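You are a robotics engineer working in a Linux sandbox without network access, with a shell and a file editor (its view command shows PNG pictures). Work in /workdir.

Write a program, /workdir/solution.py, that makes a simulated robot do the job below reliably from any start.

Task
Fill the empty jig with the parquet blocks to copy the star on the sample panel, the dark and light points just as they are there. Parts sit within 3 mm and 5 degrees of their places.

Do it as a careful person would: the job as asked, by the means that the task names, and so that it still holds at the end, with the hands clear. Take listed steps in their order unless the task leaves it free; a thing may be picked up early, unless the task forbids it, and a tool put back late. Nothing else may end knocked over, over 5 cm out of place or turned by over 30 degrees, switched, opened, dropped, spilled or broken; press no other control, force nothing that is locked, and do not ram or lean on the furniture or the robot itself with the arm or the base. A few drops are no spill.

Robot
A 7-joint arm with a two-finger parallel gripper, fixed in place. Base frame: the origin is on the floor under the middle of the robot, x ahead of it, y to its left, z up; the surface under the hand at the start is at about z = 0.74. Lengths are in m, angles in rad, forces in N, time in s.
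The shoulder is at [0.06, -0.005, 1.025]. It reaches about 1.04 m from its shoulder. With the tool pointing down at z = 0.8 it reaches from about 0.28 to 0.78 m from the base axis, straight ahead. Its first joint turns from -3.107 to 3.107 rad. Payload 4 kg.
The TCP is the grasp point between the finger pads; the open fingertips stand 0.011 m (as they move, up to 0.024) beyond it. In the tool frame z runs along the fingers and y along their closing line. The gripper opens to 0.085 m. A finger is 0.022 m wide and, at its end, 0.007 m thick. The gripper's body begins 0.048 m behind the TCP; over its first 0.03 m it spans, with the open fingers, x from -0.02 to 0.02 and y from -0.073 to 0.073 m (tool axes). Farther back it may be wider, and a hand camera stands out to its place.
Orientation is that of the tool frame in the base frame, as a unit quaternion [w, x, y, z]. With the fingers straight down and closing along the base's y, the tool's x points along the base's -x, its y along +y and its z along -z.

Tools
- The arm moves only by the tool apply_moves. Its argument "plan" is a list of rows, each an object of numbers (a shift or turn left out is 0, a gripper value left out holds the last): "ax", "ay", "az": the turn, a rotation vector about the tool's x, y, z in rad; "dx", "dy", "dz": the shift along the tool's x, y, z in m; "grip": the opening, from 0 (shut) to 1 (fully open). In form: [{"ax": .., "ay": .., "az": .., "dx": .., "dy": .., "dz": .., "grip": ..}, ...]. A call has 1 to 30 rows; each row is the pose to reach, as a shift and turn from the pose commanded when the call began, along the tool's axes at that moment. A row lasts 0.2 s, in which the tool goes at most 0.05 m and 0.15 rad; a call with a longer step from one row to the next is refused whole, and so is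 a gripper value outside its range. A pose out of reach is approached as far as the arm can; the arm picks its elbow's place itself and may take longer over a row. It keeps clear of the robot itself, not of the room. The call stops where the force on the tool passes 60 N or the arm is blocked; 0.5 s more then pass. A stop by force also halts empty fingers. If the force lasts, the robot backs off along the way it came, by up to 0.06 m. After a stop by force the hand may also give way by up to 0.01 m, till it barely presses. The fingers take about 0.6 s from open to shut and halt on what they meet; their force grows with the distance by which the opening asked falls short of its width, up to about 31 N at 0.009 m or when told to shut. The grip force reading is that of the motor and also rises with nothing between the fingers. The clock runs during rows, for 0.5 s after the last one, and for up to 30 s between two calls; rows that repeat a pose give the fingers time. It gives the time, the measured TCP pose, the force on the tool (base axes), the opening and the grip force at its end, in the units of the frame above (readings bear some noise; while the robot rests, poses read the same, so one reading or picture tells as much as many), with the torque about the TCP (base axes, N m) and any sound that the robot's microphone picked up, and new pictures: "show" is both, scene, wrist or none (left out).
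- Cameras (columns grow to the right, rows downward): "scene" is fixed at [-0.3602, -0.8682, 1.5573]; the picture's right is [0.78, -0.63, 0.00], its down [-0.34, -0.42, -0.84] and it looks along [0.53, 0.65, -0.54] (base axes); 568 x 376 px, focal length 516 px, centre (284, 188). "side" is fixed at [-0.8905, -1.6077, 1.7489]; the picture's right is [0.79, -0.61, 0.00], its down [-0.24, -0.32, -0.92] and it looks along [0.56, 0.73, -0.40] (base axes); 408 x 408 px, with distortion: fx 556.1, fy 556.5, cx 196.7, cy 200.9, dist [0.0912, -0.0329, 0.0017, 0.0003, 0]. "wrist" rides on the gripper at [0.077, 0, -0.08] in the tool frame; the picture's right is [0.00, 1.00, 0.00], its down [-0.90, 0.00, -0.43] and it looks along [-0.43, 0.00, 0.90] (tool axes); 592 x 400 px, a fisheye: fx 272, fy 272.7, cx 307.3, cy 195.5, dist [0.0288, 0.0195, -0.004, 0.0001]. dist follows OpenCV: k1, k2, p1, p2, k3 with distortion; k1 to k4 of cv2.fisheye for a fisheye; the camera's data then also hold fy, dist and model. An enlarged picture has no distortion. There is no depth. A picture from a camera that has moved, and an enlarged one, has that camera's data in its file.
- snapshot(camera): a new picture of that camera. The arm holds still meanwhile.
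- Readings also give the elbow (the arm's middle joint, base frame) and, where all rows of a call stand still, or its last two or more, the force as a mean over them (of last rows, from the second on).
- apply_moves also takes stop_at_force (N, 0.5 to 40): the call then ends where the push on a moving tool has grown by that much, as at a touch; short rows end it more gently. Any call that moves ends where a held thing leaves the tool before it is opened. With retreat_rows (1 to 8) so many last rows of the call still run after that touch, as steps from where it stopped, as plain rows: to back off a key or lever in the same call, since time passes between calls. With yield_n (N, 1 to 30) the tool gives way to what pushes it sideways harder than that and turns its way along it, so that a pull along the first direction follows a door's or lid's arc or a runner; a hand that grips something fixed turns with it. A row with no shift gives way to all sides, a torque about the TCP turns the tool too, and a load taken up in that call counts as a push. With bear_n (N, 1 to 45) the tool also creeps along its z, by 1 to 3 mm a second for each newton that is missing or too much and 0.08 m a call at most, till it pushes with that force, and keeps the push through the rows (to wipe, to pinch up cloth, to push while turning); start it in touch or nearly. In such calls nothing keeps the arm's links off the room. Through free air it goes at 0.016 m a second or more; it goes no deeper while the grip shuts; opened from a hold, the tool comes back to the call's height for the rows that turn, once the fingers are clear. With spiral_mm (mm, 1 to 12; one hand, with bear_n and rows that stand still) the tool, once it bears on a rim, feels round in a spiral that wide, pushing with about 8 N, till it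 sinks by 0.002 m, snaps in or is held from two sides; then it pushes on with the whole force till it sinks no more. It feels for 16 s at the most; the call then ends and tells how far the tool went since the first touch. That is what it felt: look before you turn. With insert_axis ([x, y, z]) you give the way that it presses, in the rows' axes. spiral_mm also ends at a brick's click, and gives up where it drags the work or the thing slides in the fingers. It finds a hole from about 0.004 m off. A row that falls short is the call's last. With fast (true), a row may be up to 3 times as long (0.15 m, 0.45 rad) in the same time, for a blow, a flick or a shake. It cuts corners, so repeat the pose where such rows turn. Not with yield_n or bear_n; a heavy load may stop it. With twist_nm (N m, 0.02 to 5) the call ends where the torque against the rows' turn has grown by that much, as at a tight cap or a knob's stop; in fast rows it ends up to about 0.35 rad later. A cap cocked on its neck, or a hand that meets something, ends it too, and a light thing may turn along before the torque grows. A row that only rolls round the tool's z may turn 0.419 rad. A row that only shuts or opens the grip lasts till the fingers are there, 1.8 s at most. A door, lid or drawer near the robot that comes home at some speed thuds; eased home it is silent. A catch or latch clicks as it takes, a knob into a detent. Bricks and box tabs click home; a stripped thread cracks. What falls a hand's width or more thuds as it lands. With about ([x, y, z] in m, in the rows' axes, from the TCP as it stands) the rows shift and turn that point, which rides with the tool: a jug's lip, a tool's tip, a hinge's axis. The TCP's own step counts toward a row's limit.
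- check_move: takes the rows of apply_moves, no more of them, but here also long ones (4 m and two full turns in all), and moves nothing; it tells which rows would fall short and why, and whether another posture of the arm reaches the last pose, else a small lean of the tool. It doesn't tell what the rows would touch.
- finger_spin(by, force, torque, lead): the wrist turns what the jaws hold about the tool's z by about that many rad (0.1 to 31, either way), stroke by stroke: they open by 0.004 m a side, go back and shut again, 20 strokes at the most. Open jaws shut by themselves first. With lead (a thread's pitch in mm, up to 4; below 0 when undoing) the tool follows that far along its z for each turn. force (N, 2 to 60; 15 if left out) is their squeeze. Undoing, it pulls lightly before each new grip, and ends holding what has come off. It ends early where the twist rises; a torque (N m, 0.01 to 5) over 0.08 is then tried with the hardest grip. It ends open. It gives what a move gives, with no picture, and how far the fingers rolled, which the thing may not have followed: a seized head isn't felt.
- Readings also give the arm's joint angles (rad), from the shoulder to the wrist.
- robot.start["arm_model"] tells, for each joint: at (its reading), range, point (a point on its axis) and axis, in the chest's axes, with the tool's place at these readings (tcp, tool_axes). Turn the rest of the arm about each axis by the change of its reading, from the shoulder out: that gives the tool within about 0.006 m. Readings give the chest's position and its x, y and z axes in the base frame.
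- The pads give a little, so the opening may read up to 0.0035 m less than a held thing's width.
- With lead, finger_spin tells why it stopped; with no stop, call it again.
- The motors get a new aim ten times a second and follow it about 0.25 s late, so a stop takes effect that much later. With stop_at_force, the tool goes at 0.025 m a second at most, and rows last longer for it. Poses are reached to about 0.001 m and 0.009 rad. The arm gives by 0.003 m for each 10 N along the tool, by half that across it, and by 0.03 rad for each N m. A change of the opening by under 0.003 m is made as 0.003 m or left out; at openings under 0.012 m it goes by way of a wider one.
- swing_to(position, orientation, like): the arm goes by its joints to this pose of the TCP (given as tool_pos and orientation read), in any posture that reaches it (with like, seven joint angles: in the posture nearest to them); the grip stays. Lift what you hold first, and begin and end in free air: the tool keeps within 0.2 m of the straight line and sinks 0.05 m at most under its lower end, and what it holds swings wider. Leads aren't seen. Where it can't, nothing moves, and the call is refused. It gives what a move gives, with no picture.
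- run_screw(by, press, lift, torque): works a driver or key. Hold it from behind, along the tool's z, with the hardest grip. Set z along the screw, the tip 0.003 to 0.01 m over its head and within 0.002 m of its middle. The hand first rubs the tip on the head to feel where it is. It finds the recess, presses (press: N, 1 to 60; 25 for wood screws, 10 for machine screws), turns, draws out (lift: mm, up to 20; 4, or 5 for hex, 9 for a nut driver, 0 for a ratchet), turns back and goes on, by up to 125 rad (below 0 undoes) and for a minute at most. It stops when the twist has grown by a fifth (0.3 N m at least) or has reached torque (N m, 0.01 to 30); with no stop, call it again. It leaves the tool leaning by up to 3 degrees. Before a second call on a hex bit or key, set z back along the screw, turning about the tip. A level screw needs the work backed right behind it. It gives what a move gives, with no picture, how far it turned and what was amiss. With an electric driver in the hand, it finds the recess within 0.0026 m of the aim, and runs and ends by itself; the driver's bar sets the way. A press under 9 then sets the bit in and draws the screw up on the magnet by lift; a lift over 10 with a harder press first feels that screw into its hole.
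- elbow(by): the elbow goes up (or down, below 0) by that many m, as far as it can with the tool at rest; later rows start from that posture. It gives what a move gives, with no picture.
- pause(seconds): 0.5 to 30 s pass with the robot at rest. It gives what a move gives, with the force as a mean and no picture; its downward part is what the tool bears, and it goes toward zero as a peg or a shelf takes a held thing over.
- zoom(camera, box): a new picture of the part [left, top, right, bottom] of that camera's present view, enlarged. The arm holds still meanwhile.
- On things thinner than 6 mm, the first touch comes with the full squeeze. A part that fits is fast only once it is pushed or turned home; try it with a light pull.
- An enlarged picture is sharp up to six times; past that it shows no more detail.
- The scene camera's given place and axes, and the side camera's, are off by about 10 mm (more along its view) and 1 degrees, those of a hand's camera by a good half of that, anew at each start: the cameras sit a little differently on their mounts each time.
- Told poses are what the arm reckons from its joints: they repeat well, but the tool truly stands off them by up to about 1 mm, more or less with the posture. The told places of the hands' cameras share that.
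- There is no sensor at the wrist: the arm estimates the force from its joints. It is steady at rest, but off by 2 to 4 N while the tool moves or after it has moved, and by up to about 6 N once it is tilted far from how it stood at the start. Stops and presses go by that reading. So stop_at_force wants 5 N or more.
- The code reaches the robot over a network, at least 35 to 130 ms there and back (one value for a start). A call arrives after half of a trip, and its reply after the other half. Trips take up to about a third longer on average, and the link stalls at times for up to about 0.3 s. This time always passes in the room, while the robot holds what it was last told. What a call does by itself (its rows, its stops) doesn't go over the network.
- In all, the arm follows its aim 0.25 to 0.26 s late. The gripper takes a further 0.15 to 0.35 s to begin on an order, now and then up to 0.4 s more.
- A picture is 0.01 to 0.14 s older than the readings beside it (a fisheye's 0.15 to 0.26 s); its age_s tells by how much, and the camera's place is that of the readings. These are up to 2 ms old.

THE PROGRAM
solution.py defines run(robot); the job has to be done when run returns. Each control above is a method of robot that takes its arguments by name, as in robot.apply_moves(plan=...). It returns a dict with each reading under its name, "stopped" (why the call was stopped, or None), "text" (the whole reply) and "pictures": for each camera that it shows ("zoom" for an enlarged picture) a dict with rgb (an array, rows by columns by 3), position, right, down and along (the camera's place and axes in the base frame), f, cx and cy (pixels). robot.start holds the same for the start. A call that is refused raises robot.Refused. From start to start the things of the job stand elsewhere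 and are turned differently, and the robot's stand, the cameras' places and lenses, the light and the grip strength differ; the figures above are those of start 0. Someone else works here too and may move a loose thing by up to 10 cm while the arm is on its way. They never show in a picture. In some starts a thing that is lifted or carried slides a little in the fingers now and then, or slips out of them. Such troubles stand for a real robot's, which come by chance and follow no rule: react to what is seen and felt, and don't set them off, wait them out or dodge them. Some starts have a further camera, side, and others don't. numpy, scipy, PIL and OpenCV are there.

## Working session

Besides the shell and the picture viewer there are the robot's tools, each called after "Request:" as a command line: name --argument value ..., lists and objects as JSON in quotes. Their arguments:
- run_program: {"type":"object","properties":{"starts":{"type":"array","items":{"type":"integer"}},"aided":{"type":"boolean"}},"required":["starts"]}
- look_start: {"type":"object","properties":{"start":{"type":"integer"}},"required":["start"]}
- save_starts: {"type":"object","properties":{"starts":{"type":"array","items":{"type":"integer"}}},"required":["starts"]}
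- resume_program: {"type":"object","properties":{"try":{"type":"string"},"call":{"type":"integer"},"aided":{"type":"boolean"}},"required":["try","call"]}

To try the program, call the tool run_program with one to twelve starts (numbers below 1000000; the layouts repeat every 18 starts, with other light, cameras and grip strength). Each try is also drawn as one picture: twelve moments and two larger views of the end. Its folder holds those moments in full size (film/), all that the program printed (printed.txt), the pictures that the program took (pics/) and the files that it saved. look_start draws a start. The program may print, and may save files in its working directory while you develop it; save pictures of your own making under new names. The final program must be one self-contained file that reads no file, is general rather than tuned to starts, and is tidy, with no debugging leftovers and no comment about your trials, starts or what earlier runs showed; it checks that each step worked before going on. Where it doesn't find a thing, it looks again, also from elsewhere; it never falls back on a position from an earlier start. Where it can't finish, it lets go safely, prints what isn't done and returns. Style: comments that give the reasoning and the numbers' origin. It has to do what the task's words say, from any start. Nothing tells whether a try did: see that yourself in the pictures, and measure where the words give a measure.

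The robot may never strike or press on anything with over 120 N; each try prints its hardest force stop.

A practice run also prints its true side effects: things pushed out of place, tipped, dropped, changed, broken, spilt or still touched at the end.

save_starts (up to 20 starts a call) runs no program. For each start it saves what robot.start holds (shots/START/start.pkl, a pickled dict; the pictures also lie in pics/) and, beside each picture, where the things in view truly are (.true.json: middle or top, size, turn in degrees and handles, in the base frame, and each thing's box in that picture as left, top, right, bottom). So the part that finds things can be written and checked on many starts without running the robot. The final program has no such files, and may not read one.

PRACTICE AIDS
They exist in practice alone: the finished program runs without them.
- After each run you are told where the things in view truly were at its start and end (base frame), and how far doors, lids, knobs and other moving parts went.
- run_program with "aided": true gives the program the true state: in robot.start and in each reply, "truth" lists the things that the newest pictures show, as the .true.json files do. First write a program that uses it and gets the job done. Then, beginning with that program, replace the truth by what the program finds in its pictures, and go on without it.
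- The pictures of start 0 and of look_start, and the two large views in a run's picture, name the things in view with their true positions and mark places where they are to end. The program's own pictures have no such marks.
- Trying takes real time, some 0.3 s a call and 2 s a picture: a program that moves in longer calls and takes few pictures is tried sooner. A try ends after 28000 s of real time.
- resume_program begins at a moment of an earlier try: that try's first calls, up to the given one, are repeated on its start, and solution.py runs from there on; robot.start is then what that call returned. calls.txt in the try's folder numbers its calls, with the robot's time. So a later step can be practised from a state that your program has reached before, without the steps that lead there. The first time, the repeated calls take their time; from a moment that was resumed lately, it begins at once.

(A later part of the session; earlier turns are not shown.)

```bash
cd /workdir && cat src/30_view.py src/40_find.py
```

```text
# ---------------------------------------------------------------- pictures

class View:
    """A picture with its camera. `mount` corrects the camera's told pose, `balance` its colours."""

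    def __init__(self, picture, mount=None, balance=1.0, hand=()):
        axes = np.array([picture["right"], picture["down"], picture["along"]], float).T
        self.told = Pose(picture["position"], Rotation.from_matrix(axes).as_matrix())
        self.pose = self.told @ mount if mount else self.told
        self.hand = list(hand)  # (prism, pose) of what rides in front of the lens
        self.rgb = cv2.GaussianBlur((picture["rgb"] * balance).astype(np.float32), (0, 0), 0.6)
        self.size = np.array(self.rgb.shape[1::-1])
        self.f = np.array([picture["f"], picture.get("fy", picture["f"])], float)
        # The told centre counts from the picture's corner, arrays from the first pixel's middle.
        self.centre = np.array([picture["cx"], picture["cy"]], float) - 0.5
        self.model = picture.get("model") if picture.get("dist") is not None else None
        self.dist = picture.get("dist")

    def project(self, points, pose=None):
        """Pixel coordinates of base-frame points; far off the picture if behind the lens."""
        pose = pose or self.pose
        local = (np.asarray(points) - pose.p) @ pose.R
        radius = np.maximum(np.hypot(local[..., 0], local[..., 1]), 1e-9)
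        angle = np.arctan2(radius, local[..., 2])
        if self.model == "fisheye":
            square = angle ** 2
            k = self.dist
            reach = angle * (1 + square * (k[0] + square * (k[1] + square * (k[2] + square * k[3]))))
            limit = 1.08  # the lens's image circle ends a little farther out
        else:
            reach, limit = np.tan(np.minimum(angle, 1.4)), 1.4
            if self.model:
                reach, limit = reach * (1 + reach ** 2 * (self.dist[0] + reach ** 2 * self.dist[1])), 0.8
        reach = np.where(angle < limit, reach, 50.0)
        return local[..., :2] * (reach / radius)[..., None] * self.f + self.centre

    def sees(self, points, screens=(), border=2):
        """Which points are in the picture, hidden neither by the hand nor by the screens."""
        pixels = self.project(points)
        seen = ((pixels >= border) & (pixels <= self.size - 1 - border)).all(-1)
        for prism, pose in self.hand + list(screens):
            into = pose.inverse()
            seen[seen] = ~prism.hides(into(self.pose.p), into(points[seen]))
        return seen

    def sample(self, pixels, image=None):
        """Colours at a rows-by-columns array of pixel coordinates."""
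        pixels = pixels.astype(np.float32)
        return cv2.remap(self.rgb if image is None else image, pixels[..., 0], pixels[..., 1],
                         cv2.INTER_LINEAR, borderMode=cv2.BORDER_REPLICATE)

    def colour_at(self, points):
        return np.median(self.sample(self.project(points)[None])[0], axis=0)

    def pixel_size(self, point):
        return np.linalg.norm(point - self.pose.p) / self.f[0]


class EdgeScan:
    """The picture's contrast across the edges of a model, at many points along them."""

    STEP = 0.25  # pixels between samples across an edge

    def __init__(self, view, pose, edges, reach, screens=(), spacing=0.0015, trim=0.003):
        points, directions, numbers = points_along(edges, spacing, trim)
        seen = view.sees(pose(points), screens, border=4)
        self.view, self.share_seen = view, seen.mean()
        self.points, directions, self.numbers = points[seen], directions[seen], numbers[seen]
        if not len(self.points):
            return
        self.pixels = view.project(pose(self.points))
        along = view.project(pose(self.points + 1e-3 * directions)) - self.pixels
        self.across = np.c_[along[:, 1], -along[:, 0]] / np.linalg.norm(along, axis=1)[:, None]
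        half = int((reach / view.pixel_size(pose.p) + 3) / self.STEP)
        self.offsets = np.arange(-half, half + 1) * self.STEP
        colours = view.sample(self.pixels[:, None] + self.offsets[None, :, None] * self.across[:, None])
        # Averaging along each edge subdues grain; the root makes dark wood count like light wood.
        for number in np.unique(self.numbers):
            mine = self.numbers == number
            colours[mine] = gaussian_filter1d(colours[mine], 1.0, axis=0, mode="nearest")
        slope = gaussian_filter1d(colours, 0.6 / self.STEP, axis=1, order=1, mode="nearest") / self.STEP
        self.slope = np.linalg.norm(slope, axis=2)
        self.strength = self.slope / np.sqrt(colours.mean(2) + 10)

    def shifts(self, pose, camera=None):
        """How far, in pixels across the edges, the points move if the model stands at pose."""
        return ((self.view.project(pose(self.points), camera) - self.pixels) * self.across).sum(1)

    def gradient(self, pose):
        return np.stack([self.shifts(pose.nudged(1e-4 * unit)) - self.shifts(pose) for unit in np.eye(6)], 1) / 1e-4

    def score(self, shifts, blur):
        """Mean edge evidence (0 to 1) for each row of shifts."""
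        evidence = self.strength ** 2 / (self.strength ** 2 + 0.5 ** 2)
        evidence = gaussian_filter1d(evidence, blur / self.STEP, axis=1, mode="nearest")
        index = np.rint((shifts - self.offsets[0]) / self.STEP).astype(int).clip(0, len(self.offsets) - 1)
        return evidence[np.arange(len(self.points)), index].mean(-1)

    def peaks(self, shifts, window):
        """For each point the offset of the clearest edge near its shift, and a weight for it."""
        slope = self.slope
        is_peak = np.zeros(slope.shape, bool)
        is_peak[:, 1:-1] = (slope[:, 1:-1] >= slope[:, :-2]) & (slope[:, 1:-1] > slope[:, 2:])
        away = (self.offsets - shifts[:, None]) / window
        merit = is_peak * np.minimum(self.strength, 1.5) * np.exp(-away ** 2) * (np.abs(away) < 1.5)
        rows, best = np.arange(len(slope)), merit.argmax(1).clip(1, len(self.offsets) - 2)
        before, at, after = (slope[rows, best + k] for k in (-1, 0, 1))
        between = 0.5 * (before - after) / np.minimum(before - 2 * at + after, -1e-6)
        strength = self.strength[rows, best] * (merit[rows, best] > 0)
        return self.offsets[best] + self.STEP * between.clip(-1, 1), np.clip((strength - 0.15) / 0.5, 0, 1)


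def fit_edges(view, edges_of, prior, spread, screens=(), spacing=0.0015):
    """Pose of a model whose edges lie best on the picture's edges.

    edges_of(eye, pixel) lists the model's edges seen from an eye in its own frame. The pose is
    sought within `spread` (six numbers, along and about the model's own axes; 0 is fixed)
    of the prior. Gives the pose and the share of the model's edges that was found.
    """
    spread = np.array(spread, float)
    pixel = view.pixel_size(prior.p)
    edges = edges_of(prior.inverse()(view.pose.p), pixel)
    if not edges:
        return prior, 0.0
    extent = max(np.linalg.norm(end) for edge in edges for end in edge)
    reach = np.linalg.norm(spread[:3]) + extent * np.linalg.norm(spread[3:])
    scan = EdgeScan(view, prior, edges, reach, screens, spacing)
    if len(scan.points) < 12:
        return prior, 0.0

    # Coarse search over all edges at once, so that one wrong edge cannot capture the fit.
    gradient = scan.gradient(prior)
    random = np.random.default_rng(0)
    best = np.zeros((1, 6))
    for scale in (1.0, 0.4, 0.2, 0.1):
        steps = np.repeat(best, 2400 // len(best), 0)
        steps = (steps + scale * spread * random.uniform(-1, 1, steps.shape)).clip(-spread, spread)
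        steps = np.vstack([best, steps])
        blur = max(0.5, 0.15 * scale * np.abs(gradient * spread).sum(1).mean())
        away = ((steps / np.maximum(spread, 1e-9)) ** 2).sum(1)
        merit = scan.score(steps @ gradient.T, blur) * (1 - 0.02 * away)
        best = steps[np.argsort(-merit)[:12]]
    pose = prior.nudged(best[0])

    # Least squares on the edges found. Neighbouring points err together, so each counts
    # as good to a pixel only, against a prior that is good to half the spread.
    free = spread > 0
    stiffness = (2 / spread[free]) ** 2
    for window in (2.5, 1.5):
        scan = EdgeScan(view, pose, edges, 3 * pixel, screens, spacing)
        if len(scan.points) < 12:
            return prior, 0.0
        found, trust = scan.peaks(np.zeros(len(scan.points)), window)
        gradient = scan.gradient(pose)[:, free]
        for _ in range(5):
            miss = found - scan.shifts(pose)
            weight = trust / (1 + (miss / (0.4 * window)) ** 2)
            step = np.zeros(6)
            step[free] = np.linalg.solve(gradient.T @ (gradient * weight[:, None]) + np.diag(stiffness),
                                         gradient.T @ (weight * miss) - stiffness * prior.step_to(pose)[free])
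            pose = pose.nudged(step)
    return pose, float(np.mean((trust > 0.1) & (np.abs(found - scan.shifts(pose)) < 1.0)))


# ---------------------------------------------------------------- finding things

class Grid:
    """A square grid in plan; rows run along its y, columns along its x."""

    def __init__(self, centre, half, cell, yaw=0.0):
        self.frame, self.cell = Pose.flat(centre[0], centre[1], 0, yaw), cell
        self.middle = int(half / cell)
        axis = np.arange(-self.middle, self.middle + 1) * cell
        x, y = np.meshgrid(axis, axis)
        self.ground = self.frame(np.dstack([x, y, np.zeros_like(x)]))

    def at(self, z):
        return self.ground + UP * z


def warmth(rgb):
    """Red against blue: high on wood, whatever its brightness."""
    return np.log((rgb[..., 0] + 6) / (rgb[..., 2] + 6))


def lightness(rgb):
    return np.log(rgb.mean(-1) + 6)


def ramp(value, low, high):
    return np.clip((value - low) / (high - low), 0, 1)


def find_jig(view, near, reach):
    """A score and the rough pose of the jig: a square ring of wood round a bare floor."""
    cell, best = 0.004, (0.0, None)
    wood = (warmth(view.rgb) + 0.3 * lightness(view.rgb)).astype(np.float32)
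    ring = int(round((INNER + OUTER) / 2 / cell))
    for yaw in np.radians(np.arange(0, 90, 5)):
        points = Grid(near, reach + 2 * OUTER, cell, yaw).at(FRAME_Z)
        seen = view.sees(points).astype(np.float32)
        image = view.sample(view.project(points), wood)
        total = []
        for axis, size in ((0, (2 * ring - 8, 3)), (1, (3, 2 * ring - 8))):
            share = cv2.blur(seen, size)
            bar = cv2.blur(image * seen, size) / np.maximum(share, 1e-3)
            ridge = (bar - np.maximum(np.roll(bar, 5, axis), np.roll(bar, -5, axis))).clip(0, 0.4)
            ridge *= np.minimum(np.roll(share, 5, axis), np.roll(share, -5, axis)) > 0.3
            total += [np.roll(ridge, way * ring, axis) for way in (1, -1)]
        score = np.sort(total, 0)[:3].mean(0)  # the best side is left out: single bars abound
        index = np.unravel_index(score.argmax(), score.shape)
        if score[index] > best[0]:
            best = (float(score[index]), Pose.flat(*points[index], yaw))
    return best


def jig_edges(eye, pixel):
    rim = np.c_[rectangle(-INNER, INNER, -INNER, INNER), np.zeros(4)]
    inside = [edge for a, b in zip(rim, np.roll(rim, 1, 0))
              for edge in wall_edges(a, b, FRAME_Z - FLOOR_Z, eye, pixel)]
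    return JIG_BOX.edges_seen(eye, pixel) + inside


def calibrate(views, jig):
    """The hand camera's mount and the jig's pose that agree best with pictures from all round."""
    priors = []
    for view in views:
        rough = find_jig(view, jig.p, 0.05)[1] or jig
        priors.append(Pose.flat(*rough.p, jig.yaw + wrap(rough.yaw - jig.yaw, np.pi / 2)))
    # The first spread covers the search's steps and the lens's told place, worst along its view.
    for spread in ((0.006, 0.006, 0.025, 0.02, 0.02, 0.07), (0.003, 0.003, 0.004, 0.01, 0.01, 0.01)):
        fits = [fit_edges(view, jig_edges, prior, spread, spacing=0.003) for view, prior in zip(views, priors)]
        sightings = [(view, view.project(pose(JIG_BOX.top))) for view, (pose, quality) in zip(views, fits)
                     if quality > 0.6]
        if len(sightings) < 3:
            raise Trouble("the jig could not be measured")

        def misses(x):
            corners, mount = jig.nudged(np.r_[x[:2], 0, 0, 0, x[2]])(JIG_BOX.top), Pose().nudged(x[3:])
            errors = [(view.project(corners, view.told @ mount) - pixels) * view.pixel_size(jig.p)
                      for view, pixels in sightings]
            return np.r_[np.ravel(errors) / 0.0005, x[3:6] / 0.006, x[6:] / 0.012]

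        x = least_squares(misses, np.zeros(9), loss="soft_l1", x_scale=0.001).x
        jig, mount = jig.nudged(np.r_[x[:2], 0, 0, 0, x[2]]), Pose().nudged(x[3:])
        priors = [jig] * len(views)
        for view in views:
            view.pose = view.told @ mount
    return mount, jig


def star_edges(eye, pixel):
    """The seams round the sample's points, which are laid without gaps."""
    top = SHAPES["dark"].prism.top * SIDE * np.sin(EIGHTH) / DIAMOND
    return [(pose(a), pose(b)) for _, pose in PATTERN[8:]
            for a, b in zip(top, np.roll(top, -1, 0)) if np.linalg.norm(b - a) > 0.01]


def find_easel(view, near):
    """Pose of the sample's easel and the fit's quality: a star of pale and dark wood in oak."""
    grid = Grid(near, 0.5, 0.006)
    spots = PANEL(np.array([pose([along, 0, 0]) for kind, pose in PATTERN
                            for along in ((-0.02, 0.02) if kind == "dark" else (0.0,))]))
    colours = [view.sample(view.project(grid.at(BENCH_Z + spot[2]))) for spot in spots]
    layers = np.array([(warmth(rgb), lightness(rgb)) for rgb in colours])
    guesses = []
    for yaw in np.radians(np.arange(0, 360, 6)):
        shifts = np.rint(spots @ turn(UP * yaw).T / grid.cell).astype(int)
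        warm, light = np.stack([np.roll(layer, (-y, -x), (1, 2)) for layer, (x, y, _) in zip(layers, shifts)], 1)
        oak = warm[:8].mean(0) - warm[:8].std(0) - warm[8:].mean(0)
        inner, outer = light[8::2], light[9::2]
        score = np.minimum(oak, (inner + outer).std(0) / 2 - np.abs(inner - outer).mean(0))
        index = np.unravel_index(score.argmax(), score.shape)
        guesses.append((score[index], Pose.flat(*grid.at(BENCH_Z)[index], yaw)))
    fits = [fit_edges(view, star_edges, guess @ PANEL, (0.012, 0.012, 0.012, 0.1, 0.02, 0.06), spacing=0.003)
            for score, guess in sorted(guesses, key=lambda guess: -guess[0])[:3] if score > 0.15]
    panel, quality = max(fits, key=lambda fit: fit[1], default=(PANEL, 0.0))
    easel = panel @ PANEL.inverse()
    return Pose.flat(*easel.p[:2], BENCH_Z, easel.yaw), quality


def read_points(view, panel):
    """The kinds of the star's eight points, or None unless four are plainly darker than the rest."""
    spots = [(panel @ pose)(SHAPES["dark"].prism.top * 0.4) for _, pose in PATTERN[8:]]
    if not view.sees(np.vstack(spots)).all():
        return None
    light = np.array([lightness(view.colour_at(points)) for points in spots])
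    darker, lighter = np.sort(light)[3:5]
    return ["dark" if value <= darker else "light" for value in light] if lighter - darker > 0.3 else None


def find_bench(views, jig):
    """For each of the jig's four sides: how far off the dark mat ends, and the warmth beyond."""
    grid = Grid(jig.p, 0.7, 0.004, jig.yaw)
    points, sums = grid.at(BENCH_Z), 0.0
    for view in views:
        rgb = view.sample(view.project(points))
        usable = view.sees(points) & (warmth(rgb) < 0.2)  # wood does not mark the bench's end
        light, warm, usable = (np.array([np.rot90(image, k) for k in range(4)])
                               for image in (lightness(rgb), warmth(rgb), usable))
        both = usable[..., 4:] & usable[..., :-4]
        rise = (light[..., 4:] - light[..., :-4]).clip(-0.1, 0.3)
        sums = sums + np.array([(value * both).sum(1) for value in (rise, warm[..., 4:], 1.0)])
    reach = (np.arange(sums.shape[2]) + 2 - grid.middle) * grid.cell
    rise = gaussian_filter1d(sums[0] / (sums[2] + 60), 1.0, axis=1) * (reach > OUTER + 0.03)
    if rise.max(1).min() < 0.05:
        raise Trouble("the bench's edges could not be made out")
    return [(reach[end], warm[end:end + 12].sum() / count[end:end + 12].sum())
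            for end, warm, count in zip(rise.argmax(1), sums[1], sums[2])]


class Block:
    def __init__(self, kind, pose):
        self.kind, self.pose, self.shape = kind, pose, SHAPES[kind]

    @property
    def solid(self):
        return self.shape.prism, self.pose

    @property
    def corners(self):
        return self.pose(self.shape.prism.corners)


def footprints(views, grid, screens):
    """How surely a piece of wood as thick as a block lies on each cell of the bench.

    A block's image, cast on the planes of its top and of its foot, overlaps just in its footprint.
    """
    planes = [grid.at(BENCH_Z + THICKNESS - 0.001), grid.at(BENCH_Z + 0.001)]
    total = count = np.zeros(grid.ground.shape[:2])
    for view in views:
        seen = view.sees(planes[0], screens) & view.sees(planes[1])
        if not seen.any():
            continue
        pixels = [view.project(plane) for plane in planes]
        warm, light = warmth(view.rgb), lightness(view.rgb)
        light[warm < -0.2] = np.percentile(view.sample(pixels[1], light)[seen], 30)  # blue is no wood
        ground = view.sample(pixels[1], light)
        ground[~seen] = np.median(ground[seen])
        coarse = cv2.resize(ground, None, fx=grid.cell / 0.015, fy=grid.cell / 0.015, interpolation=cv2.INTER_AREA)
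        mat = cv2.resize(median_filter(coarse, 9), ground.shape[::-1])
        # Oak and walnut are warmer than the grey mat (by 0.22 at least), and their blurred edge
        # lies at half their warmth. Maple may bleach out, but is lighter by 0.6 at least.
        warm /= np.maximum(0.55 * cv2.dilate(warm, np.ones((7, 7))), 0.16)
        wood = [np.maximum(ramp(view.sample(at, warm), 0.7, 1.3), ramp(view.sample(at, light) - mat, 0.35, 0.55))
                for at in pixels]
        weight = seen / np.linalg.norm(planes[0] - view.pose.p, axis=2) ** 6  # near views count most
        total, count = total + weight * np.minimum(*wood), count + weight
    return ((total + 0.004) / (count + 0.01)).astype(np.float32)


def outline_matches(image, grid, kind):
    """(score, block) wherever the kind's outline is filled with wood and a band round it is not."""
    shape = SHAPES[kind]
    stencil = Grid((0, 0), shape.radius + 0.008, grid.cell).at(-THICKNESS / 2)
    best, best_yaw = np.full(image.shape, -1, np.float32), np.zeros(image.shape)
    for yaw in np.arange(0, shape.period - 0.01, np.pi / 24):
        outside = shape.prism.distance(stencil @ turn(UP * yaw))
        inside, band = outside < -0.001, (outside > 0.001) & (outside < 0.007)
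        score = cv2.filter2D(image, -1, (inside / inside.sum() - band / band.sum()).astype(np.float32))
        best_yaw[score > best] = yaw
        best = np.maximum(best, score)
    peaks = np.argwhere((best > 0.45) & (best == cv2.dilate(best, np.ones((7, 7)))))
    tops = grid.at(BENCH_Z + THICKNESS)
    return [(best[i, j], Block(kind, Pose.flat(*tops[i, j], grid.frame.yaw + best_yaw[i, j]))) for i, j in peaks]


def kind_by_colour(view, block):
    """The kind that a block's outline and the colour of its top make it, or None if they clash.

    Hues hold under any exposure: green exceeds blue by 0.33 or more (in logs) on oak and by
    under 0.3 on the others; red exceeds green by 0.2 or more on walnut, under 0.13 on maple.
    """
    red, green, blue = np.log(view.colour_at(block.pose(block.shape.prism.top * 0.4)) + 6)
    if block.kind in ("square", "triangle"):
        return block.kind if green - blue > 0.25 else None
    if green - blue > 0.42:
        return None
    return "dark" if red - green > 0.165 + 0.2 * (green - np.log(150)) else "light"


def find_blocks(views, grid, screens, plausible):
    """The blocks that lie flat on the bench within the grid, best first."""
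    image, found = footprints(views, grid, screens), []
    for score, block in [match for kind in ("square", "triangle", "dark") for match in outline_matches(image, grid, kind)]:
        witnesses = [view for view in views if view.sees(block.corners, screens).mean() > 0.7]
        if not witnesses or not plausible(block):
            continue
        view = min(witnesses, key=lambda view: view.pixel_size(block.pose.p))
        block.pose, quality = fit_edges(view, block.shape.prism.edges_seen, block.pose,
                                        (0.005, 0.005, 0, 0, 0, 0.13), screens)
        block.kind = kind_by_colour(view, block)
        block.score = (round(float(score), 2), round(quality, 2))
        if block.kind and quality > 0.5:
            # A triangle also fits into the corner of a larger block, so it yields to a close rival.
            found.append((score + quality - 0.1 * (block.kind == "triangle"), block))
    blocks = []
    for merit, block in sorted(found, key=lambda match: -match[0]):
        if merit > 1.2 and all(np.linalg.norm(block.pose.p - other.pose.p) > 0.032 for other in blocks):
            blocks.append(block)
    return blocks
```

```bash
cd /workdir && cat src/50_arm.py src/60_room.py
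```

```text
# ---------------------------------------------------------------- the arm

class Arm:
    """Moves the tool between stances and takes the hand camera's pictures."""

    def __init__(self, robot):
        self.robot = robot
        start = robot.start
        model = start["arm_model"]
        shoulder, elbow, wrist = (np.array(model["point"][i]) for i in (1, 3, 5))
        self.shoulder = np.array(start["chest position"]) + np.r_[model["point"][0][:2], shoulder[2]]
        self.upper, self.fore = np.linalg.norm(elbow - shoulder), np.linalg.norm(wrist - elbow)
        self.hand = np.linalg.norm(model["tcp"] - wrist)
        self.read(start)
        self.aim = self.pose  # the pose last commanded, from which rows count
        self.mount = Pose()  # the hand camera's true pose in its told one
        self.balance = 1.0  # gains that take out its colour cast
        self.lens = View(start["pictures"]["wrist"])
        self.camera = self.pose.inverse() @ self.lens.told

    def read(self, reply):
        w, x, y, z = reply["orientation"]
        self.pose = Pose(reply["tool_pos"], Rotation.from_quat([x, y, z, w]).as_matrix())
        self.width, self.joints = reply["width"], reply["joint angles"]
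        self.elbow, self.force = np.array(reply["elbow"]), np.array(reply["force"])
        self.stopped = reply["stopped"]

    def bearing(self, point):
        return np.arctan2(point[1] - self.shoulder[1], point[0] - self.shoulder[0])

    def radius(self, point):
        return np.hypot(point[0] - self.shoulder[0], point[1] - self.shoulder[1])

    def stance_for(self, pose):
        """The stance of a tool pose, with the last joint within half a turn of its middle."""
        return stance_of(pose, self.bearing(pose.p - self.hand * pose.R[:, 2]))

    @property
    def stance(self):
        wrist = self.pose.p - self.hand * self.pose.R[:, 2]
        return stance_of(self.aim, self.bearing(wrist) + self.joints[6])

    def posture(self, stances):
        """Elbow, wrist and whether the joints allow it, for each stance, with the elbow on top."""
        stances, axes = np.atleast_2d(stances), stance_axes(stances)
        fingers = axes[:, :, 2]
        wrist = stances[:, :3] - self.hand * fingers
        span = np.linalg.norm(wrist - self.shoulder, axis=1, keepdims=True)
        out = (wrist - self.shoulder) / span
        across = np.cross(UP, out)
        across /= np.linalg.norm(across, axis=1, keepdims=True)
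        cosine = ((self.upper ** 2 + span ** 2 - self.fore ** 2) / (2 * self.upper * span)).clip(-1, 1)
        elbow = self.shoulder + self.upper * (cosine * out + np.sqrt(1 - cosine ** 2) * np.cross(out, across))
        forearm = (wrist - elbow) / self.fore
        bend = np.arctan2((np.cross(forearm, fingers) * across).sum(1), (forearm * fingers).sum(1))
        roll = np.arctan2((forearm * axes[:, :, 1]).sum(1), (forearm * axes[:, :, 0]).sum(1))
        # The joints' ranges less a reserve; a straight wrist is singular and is kept off too.
        allowed = ((span[:, 0] > 0.262) & (span[:, 0] < self.upper + self.fore - 0.02)
                   & (bend > 0.15) & (bend < 1.9) & (np.abs(roll) < 2.85))
        return elbow, wrist, allowed

    def send(self, poses, width=None, **options):
        """One call, a row for each pose. True if it was not stopped."""
        rows = [dict(zip(("dx", "dy", "dz", "ax", "ay", "az"), map(float, self.aim.step_to(pose)))) for pose in poses]
        if width is not None:
            for row in rows:
                row["grip"] = float(np.clip(width / FULL_OPEN, 0, 1))
        self.read(self.robot.apply_moves(plan=rows, **options))
        # The commanded pose is not told, so it is reckoned; readings scatter half a millimetre
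        # round it and only keep the reckoning from drifting, except after a stop.
        miss = poses[-1].step_to(self.pose)
        lost = self.stopped or np.linalg.norm(miss[:3]) > 0.002 or np.linalg.norm(miss[3:]) > 0.02
        self.aim = self.pose if lost else poses[-1].nudged(0.2 * miss)
        return not self.stopped

    def move(self, *stances, width=None, step=0.04, settle=0, **options):
        """Straight lines through the stances, resting `settle` rows at the end. True if not stopped."""
        rows, start = [], self.stance
        for number, stance in enumerate(stances):
            # The arm lags its aim by a row and would cut corners, so it rests at them.
            rows += list(between(start, stance, step, 0.14)) + [stance] * (number < len(stances) - 1)
            start = stance
        rows += [start] * settle
        while rows:
            count = min(len(rows), 21)  # 21 rows turn less than half a turn
            if not self.send([pose_of(row) for row in rows[:count]], width, **options):
                return False
            rows = rows[count:]
        return True

    def grip(self, width):
        return self.send([self.aim], width)

    def settle(self, goal, point, tolerance):
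        """Brings a point of the tool to where the goal stance has it, as the readings tell.

        The joints come to rest up to half a millimetre off their aim, differently each time.
        """
        target = pose_of(goal)(point)
        for _ in range(7):
            miss = target - self.pose(point)
            twist = wrap(pose_of(goal).yaw - self.pose.yaw)
            if np.linalg.norm(miss * (1, 1, 0.5)) < tolerance and abs(twist) < 0.006:
                break
            if not self.move(self.stance + np.r_[0.7 * miss, 0.7 * twist, 0, 0], settle=1):
                return False
            tolerance *= 1.1
        return np.linalg.norm(target - self.pose(point)) < 0.0015

    def tidy_posture(self):
        """Puts the elbow on top, where `posture` expects it; it wanders as the hand turns."""
        stance = self.stance
        bearing = self.bearing(self.pose.p)
        if abs(self.joints[0] - bearing) > np.pi / 2 and self.joints[1] < 0 or abs(self.joints[4]) > 2.0:
            roll = float(np.clip(stance[3] - bearing, -2.2, 2.2))
            pose = pose_of(np.r_[stance[:2], max(stance[2], 1.05), bearing + roll, 0, 0])
            x, y, z, w = Rotation.from_matrix(pose.R).as_quat()
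            self.read(self.robot.swing_to(position=pose.p.tolist(), orientation=[w, x, y, z],
                                          like=[float(bearing), 0.4, 0.0, 1.5, 0.0, 1.3, roll]))
            self.aim = self.pose
        elif np.linalg.norm(self.elbow - self.posture(stance)[0][0]) > 0.09:
            self.read(self.robot.elbow(by=0.3))
            self.aim = self.pose

    def view(self, picture):
        tool = View(picture).told @ self.camera.inverse()
        view = View(picture, self.mount, self.balance, [(box, tool) for box in hand_screens(self.width)])
        view.tool, view.picture = tool, picture
        return view

    def look(self, points=None):
        """The hand camera's whole picture, or an enlarged one round the points."""
        if points is None:
            return self.view(self.robot.snapshot(camera="wrist")["pictures"]["wrist"])
        pixels = self.lens.project(points, self.pose @ self.camera @ self.mount)
        low = np.clip(pixels.min(0) - 8, (90, 0), self.lens.size - (150, 100))
        high = np.clip(pixels.max(0) + 8, low + 60, self.lens.size - (80, 0))
        box = [int(v) for v in (*low, *high)]
        return self.view(self.robot.zoom(camera="wrist", box=box)["pictures"]["zoom"])

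    def viewpoints(self, target, distance, yaw):
        """Stances that show the target from that far, upright ones near the yaw first."""
        bearing = self.bearing(target)
        turns = wrap(yaw - bearing + np.arange(16) * np.pi / 8)
        outward = np.cross(-UP, heading(bearing))[:2]
        stances = np.array([np.r_[0, 0, 0, bearing + angle, lean * outward]
                            for lean in np.arange(0, 0.9, 0.12) for angle in turns])
        # 0.2 rad inward of the fingers' direction is midway between them and the picture's top.
        offset = self.camera.p + distance * np.array([-np.sin(0.2), 0, np.cos(0.2)])
        stances[:, :3] = target - stance_axes(stances) @ offset
        cost = np.abs(wrap(stances[:, 3] - yaw)) + 2 * np.linalg.norm(stances[:, 4:], axis=1)
        return stances[np.argsort(cost)]


# ---------------------------------------------------------------- keeping clear

LIFT = 0.05  # from a grasp up to the travelling height: a held block then clears laid ones by 16 mm
TRAVEL_GAP = 0.010  # kept round the hand on its ways


def slab(top):
    return Prism(rectangle(-3, 3, -3, 3), -1.0, top), Pose()


def gaps(points, radii, solids):
    """For each row of balls, the least gap to the solids, which are (prism, pose)."""
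    least = np.ones(points.shape[:-1])
    for prism, pose in solids:
        least = np.minimum(least, prism.distance((points - pose.p) @ pose.R))
    return (least - radii).min(-1)


class Room:
    """What stands round the work, and ways for the arm between it."""

    def __init__(self, arm):
        self.arm = arm
        base = Prism([0.06 * heading(k * EIGHTH)[:2] for k in range(8)], -0.3, 0.06)
        self.tall = [(base, Pose(arm.shoulder))]  # the arm's own foot; later walls and easel
        self.low = []  # the jig and the bench
        self.cover = slab(0.98)  # over all that is not listed as tall; the easel is 0.97 high
        self.jig = self.bounds = self.easel = None

    def furnish(self, jig, sides):
        """Takes in the jig and, for each of its sides, the bench's end and the warmth beyond."""
        self.jig, self.bounds = jig, []
        self.low = [slab(BENCH_Z)] + [(part, jig @ quarter) for part in (JIG_BATTEN, JIG_BRACKET) for quarter in QUARTERS]
        for quarter, (reach, warm) in zip(QUARTERS, sides):
            frame = jig @ quarter
            if frame.inverse()(self.arm.shoulder)[0] > reach:  # the open side, where the robot stands
                self.bounds.append(reach)
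            elif warm < -0.03:  # a blue bench adjoins; its boxes and tins begin 0.1 m in
                self.bounds.append(reach + 0.08)
                self.tall.append((Prism(rectangle(reach + 0.10, 2, -2, 2), -0.1, 0.04), frame))
            else:  # a wall
                self.bounds.append(reach)
                self.tall.append((Prism(rectangle(reach - 0.003, 2, -2, 2), -1, 2), frame))

    def add_easel(self, easel):
        self.easel = (EASEL, easel @ EASEL_FRAME)
        self.tall.append(self.easel)
        self.cover = slab(LAID_Z)

    def inset(self, points):
        """How far points lie within the bench's edges."""
        x, y, _ = np.moveaxis(self.jig.inverse()(points), -1, 0)
        return np.min([bound - along for bound, along in zip(self.bounds, (x, y, -x, -y))], 0)

    def clearance(self, stances, width, solids, held=None):
        """The least gap at each stance, or -1 where the joints do not allow it.

        The fingers are known to a millimetre; the rest of the arm gets a reserve on top.
        """
        stances = np.atleast_2d(stances)
        balls = [finger_balls(width), body_balls(width) + (0, 0, 0, 0.004)]
        if held:
            corners = held.corners
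            rim = np.vstack([corners, (corners + np.roll(corners, 1, 0)) / 2])
            balls.append(np.c_[rim, np.zeros(len(rim))])
        balls = np.vstack(balls)
        points = stances[:, None, :3] + balls[:, :3] @ stance_axes(stances).transpose(0, 2, 1)
        elbow, wrist, allowed = self.arm.posture(stances)
        forearm = wrist[:, None] + np.linspace(0.2, 1, 5)[:, None] * (elbow - wrist)[:, None]
        least = np.minimum(gaps(points, balls[:, 3], self.tall + solids),
                           gaps(forearm, np.linspace(0.06, 0.10, 5), self.tall[1:]))
        return np.where(allowed, least, -1.0)

    def route(self, start, goal, width, held, solids):
        """Stances to pass on a free way to the goal, or None: a shortest path among random ones."""
        solids = [self.cover] + solids
        ends = self.clearance([start, goal], width, solids, held)
        needed = min(TRAVEL_GAP, ends[1] - 0.001)

        def free(a, b):
            gap = self.clearance(between(a, b, 0.012, 0.08), width, solids, held)
            if a is start and ends[0] < needed:  # a tight start may be left, if not for a tighter spot
                return (gap >= np.minimum(np.maximum.accumulate(np.r_[ends[0], gap])[:-1] - 0.001, needed)).all()
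            return gap.min() >= needed

        if free(start, goal):
            return [goal]
        random = np.random.default_rng(0)
        vias = start + random.uniform(-0.3, 1.3, (900, 6)).clip(0, 1) * (goal - start)
        vias[:150], vias[150:300] = start, goal
        vias[:, :2] += random.normal(0, 0.09, (900, 2))
        vias[:, 2] += random.exponential(0.05, 900) * (random.random(900) < 0.6)
        usable = self.clearance(vias, width, solids, held) > 1.5 * TRAVEL_GAP
        if held:  # should the block slip, it is to land on the bench
            usable &= self.inset(vias[:, :3]) > 0.05
        nodes = [start, goal] + list(random.permutation(vias[usable])[:250])
        steps = np.array(nodes)[:, None] - np.array(nodes)
        lengths = 0.04 + np.linalg.norm(steps * (1, 1, 3 if held else 1, 0.1, 0.2, 0.2), axis=2)
        checked = set()
        for _ in range(600):
            before = dijkstra(lengths, indices=0, return_predecessors=True)[1]
            path = [1]
            while path[0] > 0:
                path.insert(0, before[path[0]])
            if path[0] < 0:
                break
            for a, b in zip(path, path[1:]):
                if (a, b) not in checked and not free(nodes[a], nodes[b]):
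                    lengths[a, b] = np.inf
                    break
                checked.add((a, b))
            else:
                return [nodes[index] for index in path[1:]]
        return None


Grasp = namedtuple("Grasp", "cost stance width opening upright")


def reach_across(shape, centre, closing):
    """Twice the farthest that a block's outline lies from a grip's centre between the pads."""
    outline = shape.prism.outline
    rim = np.vstack([np.linspace(a, b, 30) for a, b in zip(outline, np.roll(outline, -1, 0))]) - centre
    return 2 * np.abs(rim[np.abs(rim @ (-closing[1], closing[0])) < 0.013] @ closing).max()


def grasp_options(arm, block, upright):
    """Grasps that the joints allow, best first, each with the gap that it needs round the hand.

    Upright ones hold the block by its top few millimetres, ready for the jig. The others lean
    or sit askew and serve to fetch a block that is out of reach or hemmed in.
    """
    shape, options, yaw_now = block.shape, [], arm.stance[3]
    grips = shape.grips if upright else shape.grips + shape.spare_grips
    skews, pitches, rolls = [(0,)] * 3 if upright else (np.arange(-2, 3) * 0.18, np.arange(-6, 7) * 0.15, np.arange(-2, 3) * 0.1)
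    leans = {(pitch, roll): FINGERS_DOWN @ turn((roll, 0, 0)) @ turn((0, pitch, 0)) for pitch in pitches for roll in rolls}
    for (angle, width, centre), side, skew in itertools.product(grips, (0, np.pi), skews):
        yawed = turn(UP * (angle - np.pi / 2 + side + skew))
        span = max(width, reach_across(shape, centre, yawed[:2, 1]))
        for (pitch, roll), lean in leans.items():
            axes = yawed @ lean
            # A diamond is let go with the fingertips above its neighbours, so it is held shallowest.
            depth = 0.0055 if block.kind in ("dark", "light") else 0.007
            if not upright:  # no deeper than leaves the lowest finger corner 4 mm above the bench
                depth = min(0.009 + 0.02 * abs(roll),
                            THICKNESS - 0.004 - 0.011 * abs(np.sin(pitch)) - (span / 2 + 0.015) * abs(roll))
            tip = np.r_[centre + 0.006 * axes[:2, 2], -depth]
            stance = arm.stance_for(block.pose @ Pose(tip - fingertip(width) * axes[:, 2], axes))
            cost = abs(pitch) + 4 * abs(roll) + 2 * abs(skew) + 28 * np.hypot(*centre) + 0.05 * abs(stance[3] - yaw_now)
            options.append(Grasp(cost, stance, width, span + THICKNESS * abs(roll) / 2, upright))
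    stances = np.array([option.stance for option in options])
    allowed = arm.posture(stances)[2] & arm.posture(raised(stances, LIFT))[2]
    return sorted(((option._replace(cost=option.cost + extra, opening=min(FULL_OPEN, option.opening + slack)), gap)
                   for option in itertools.compress(options, allowed)
                   for extra, slack, gap in ((0, 0.016, 0.004), (0.3, 0.010, 0.0025), (0.9, 0.006, 0.0015))),
                  key=lambda option: option[0].cost)


def free_grasps(room, block, upright, others):
    """The grasps for which the open hand finds room, best first."""
    near = [other.solid for other in others if other is not block and np.linalg.norm(other.pose.p - block.pose.p) < 0.2]
    for grasp, gap in grasp_options(room.arm, block, upright):
        way = [raised(grasp.stance, by) for by in (0, 0.012, 0.03)]
        if (room.clearance(way, grasp.opening, room.low + near + [block.solid]).min() > gap
                and room.clearance(raised(grasp.stance, LIFT), grasp.opening, [room.cover])[0] > 0.004):
            yield grasp
```

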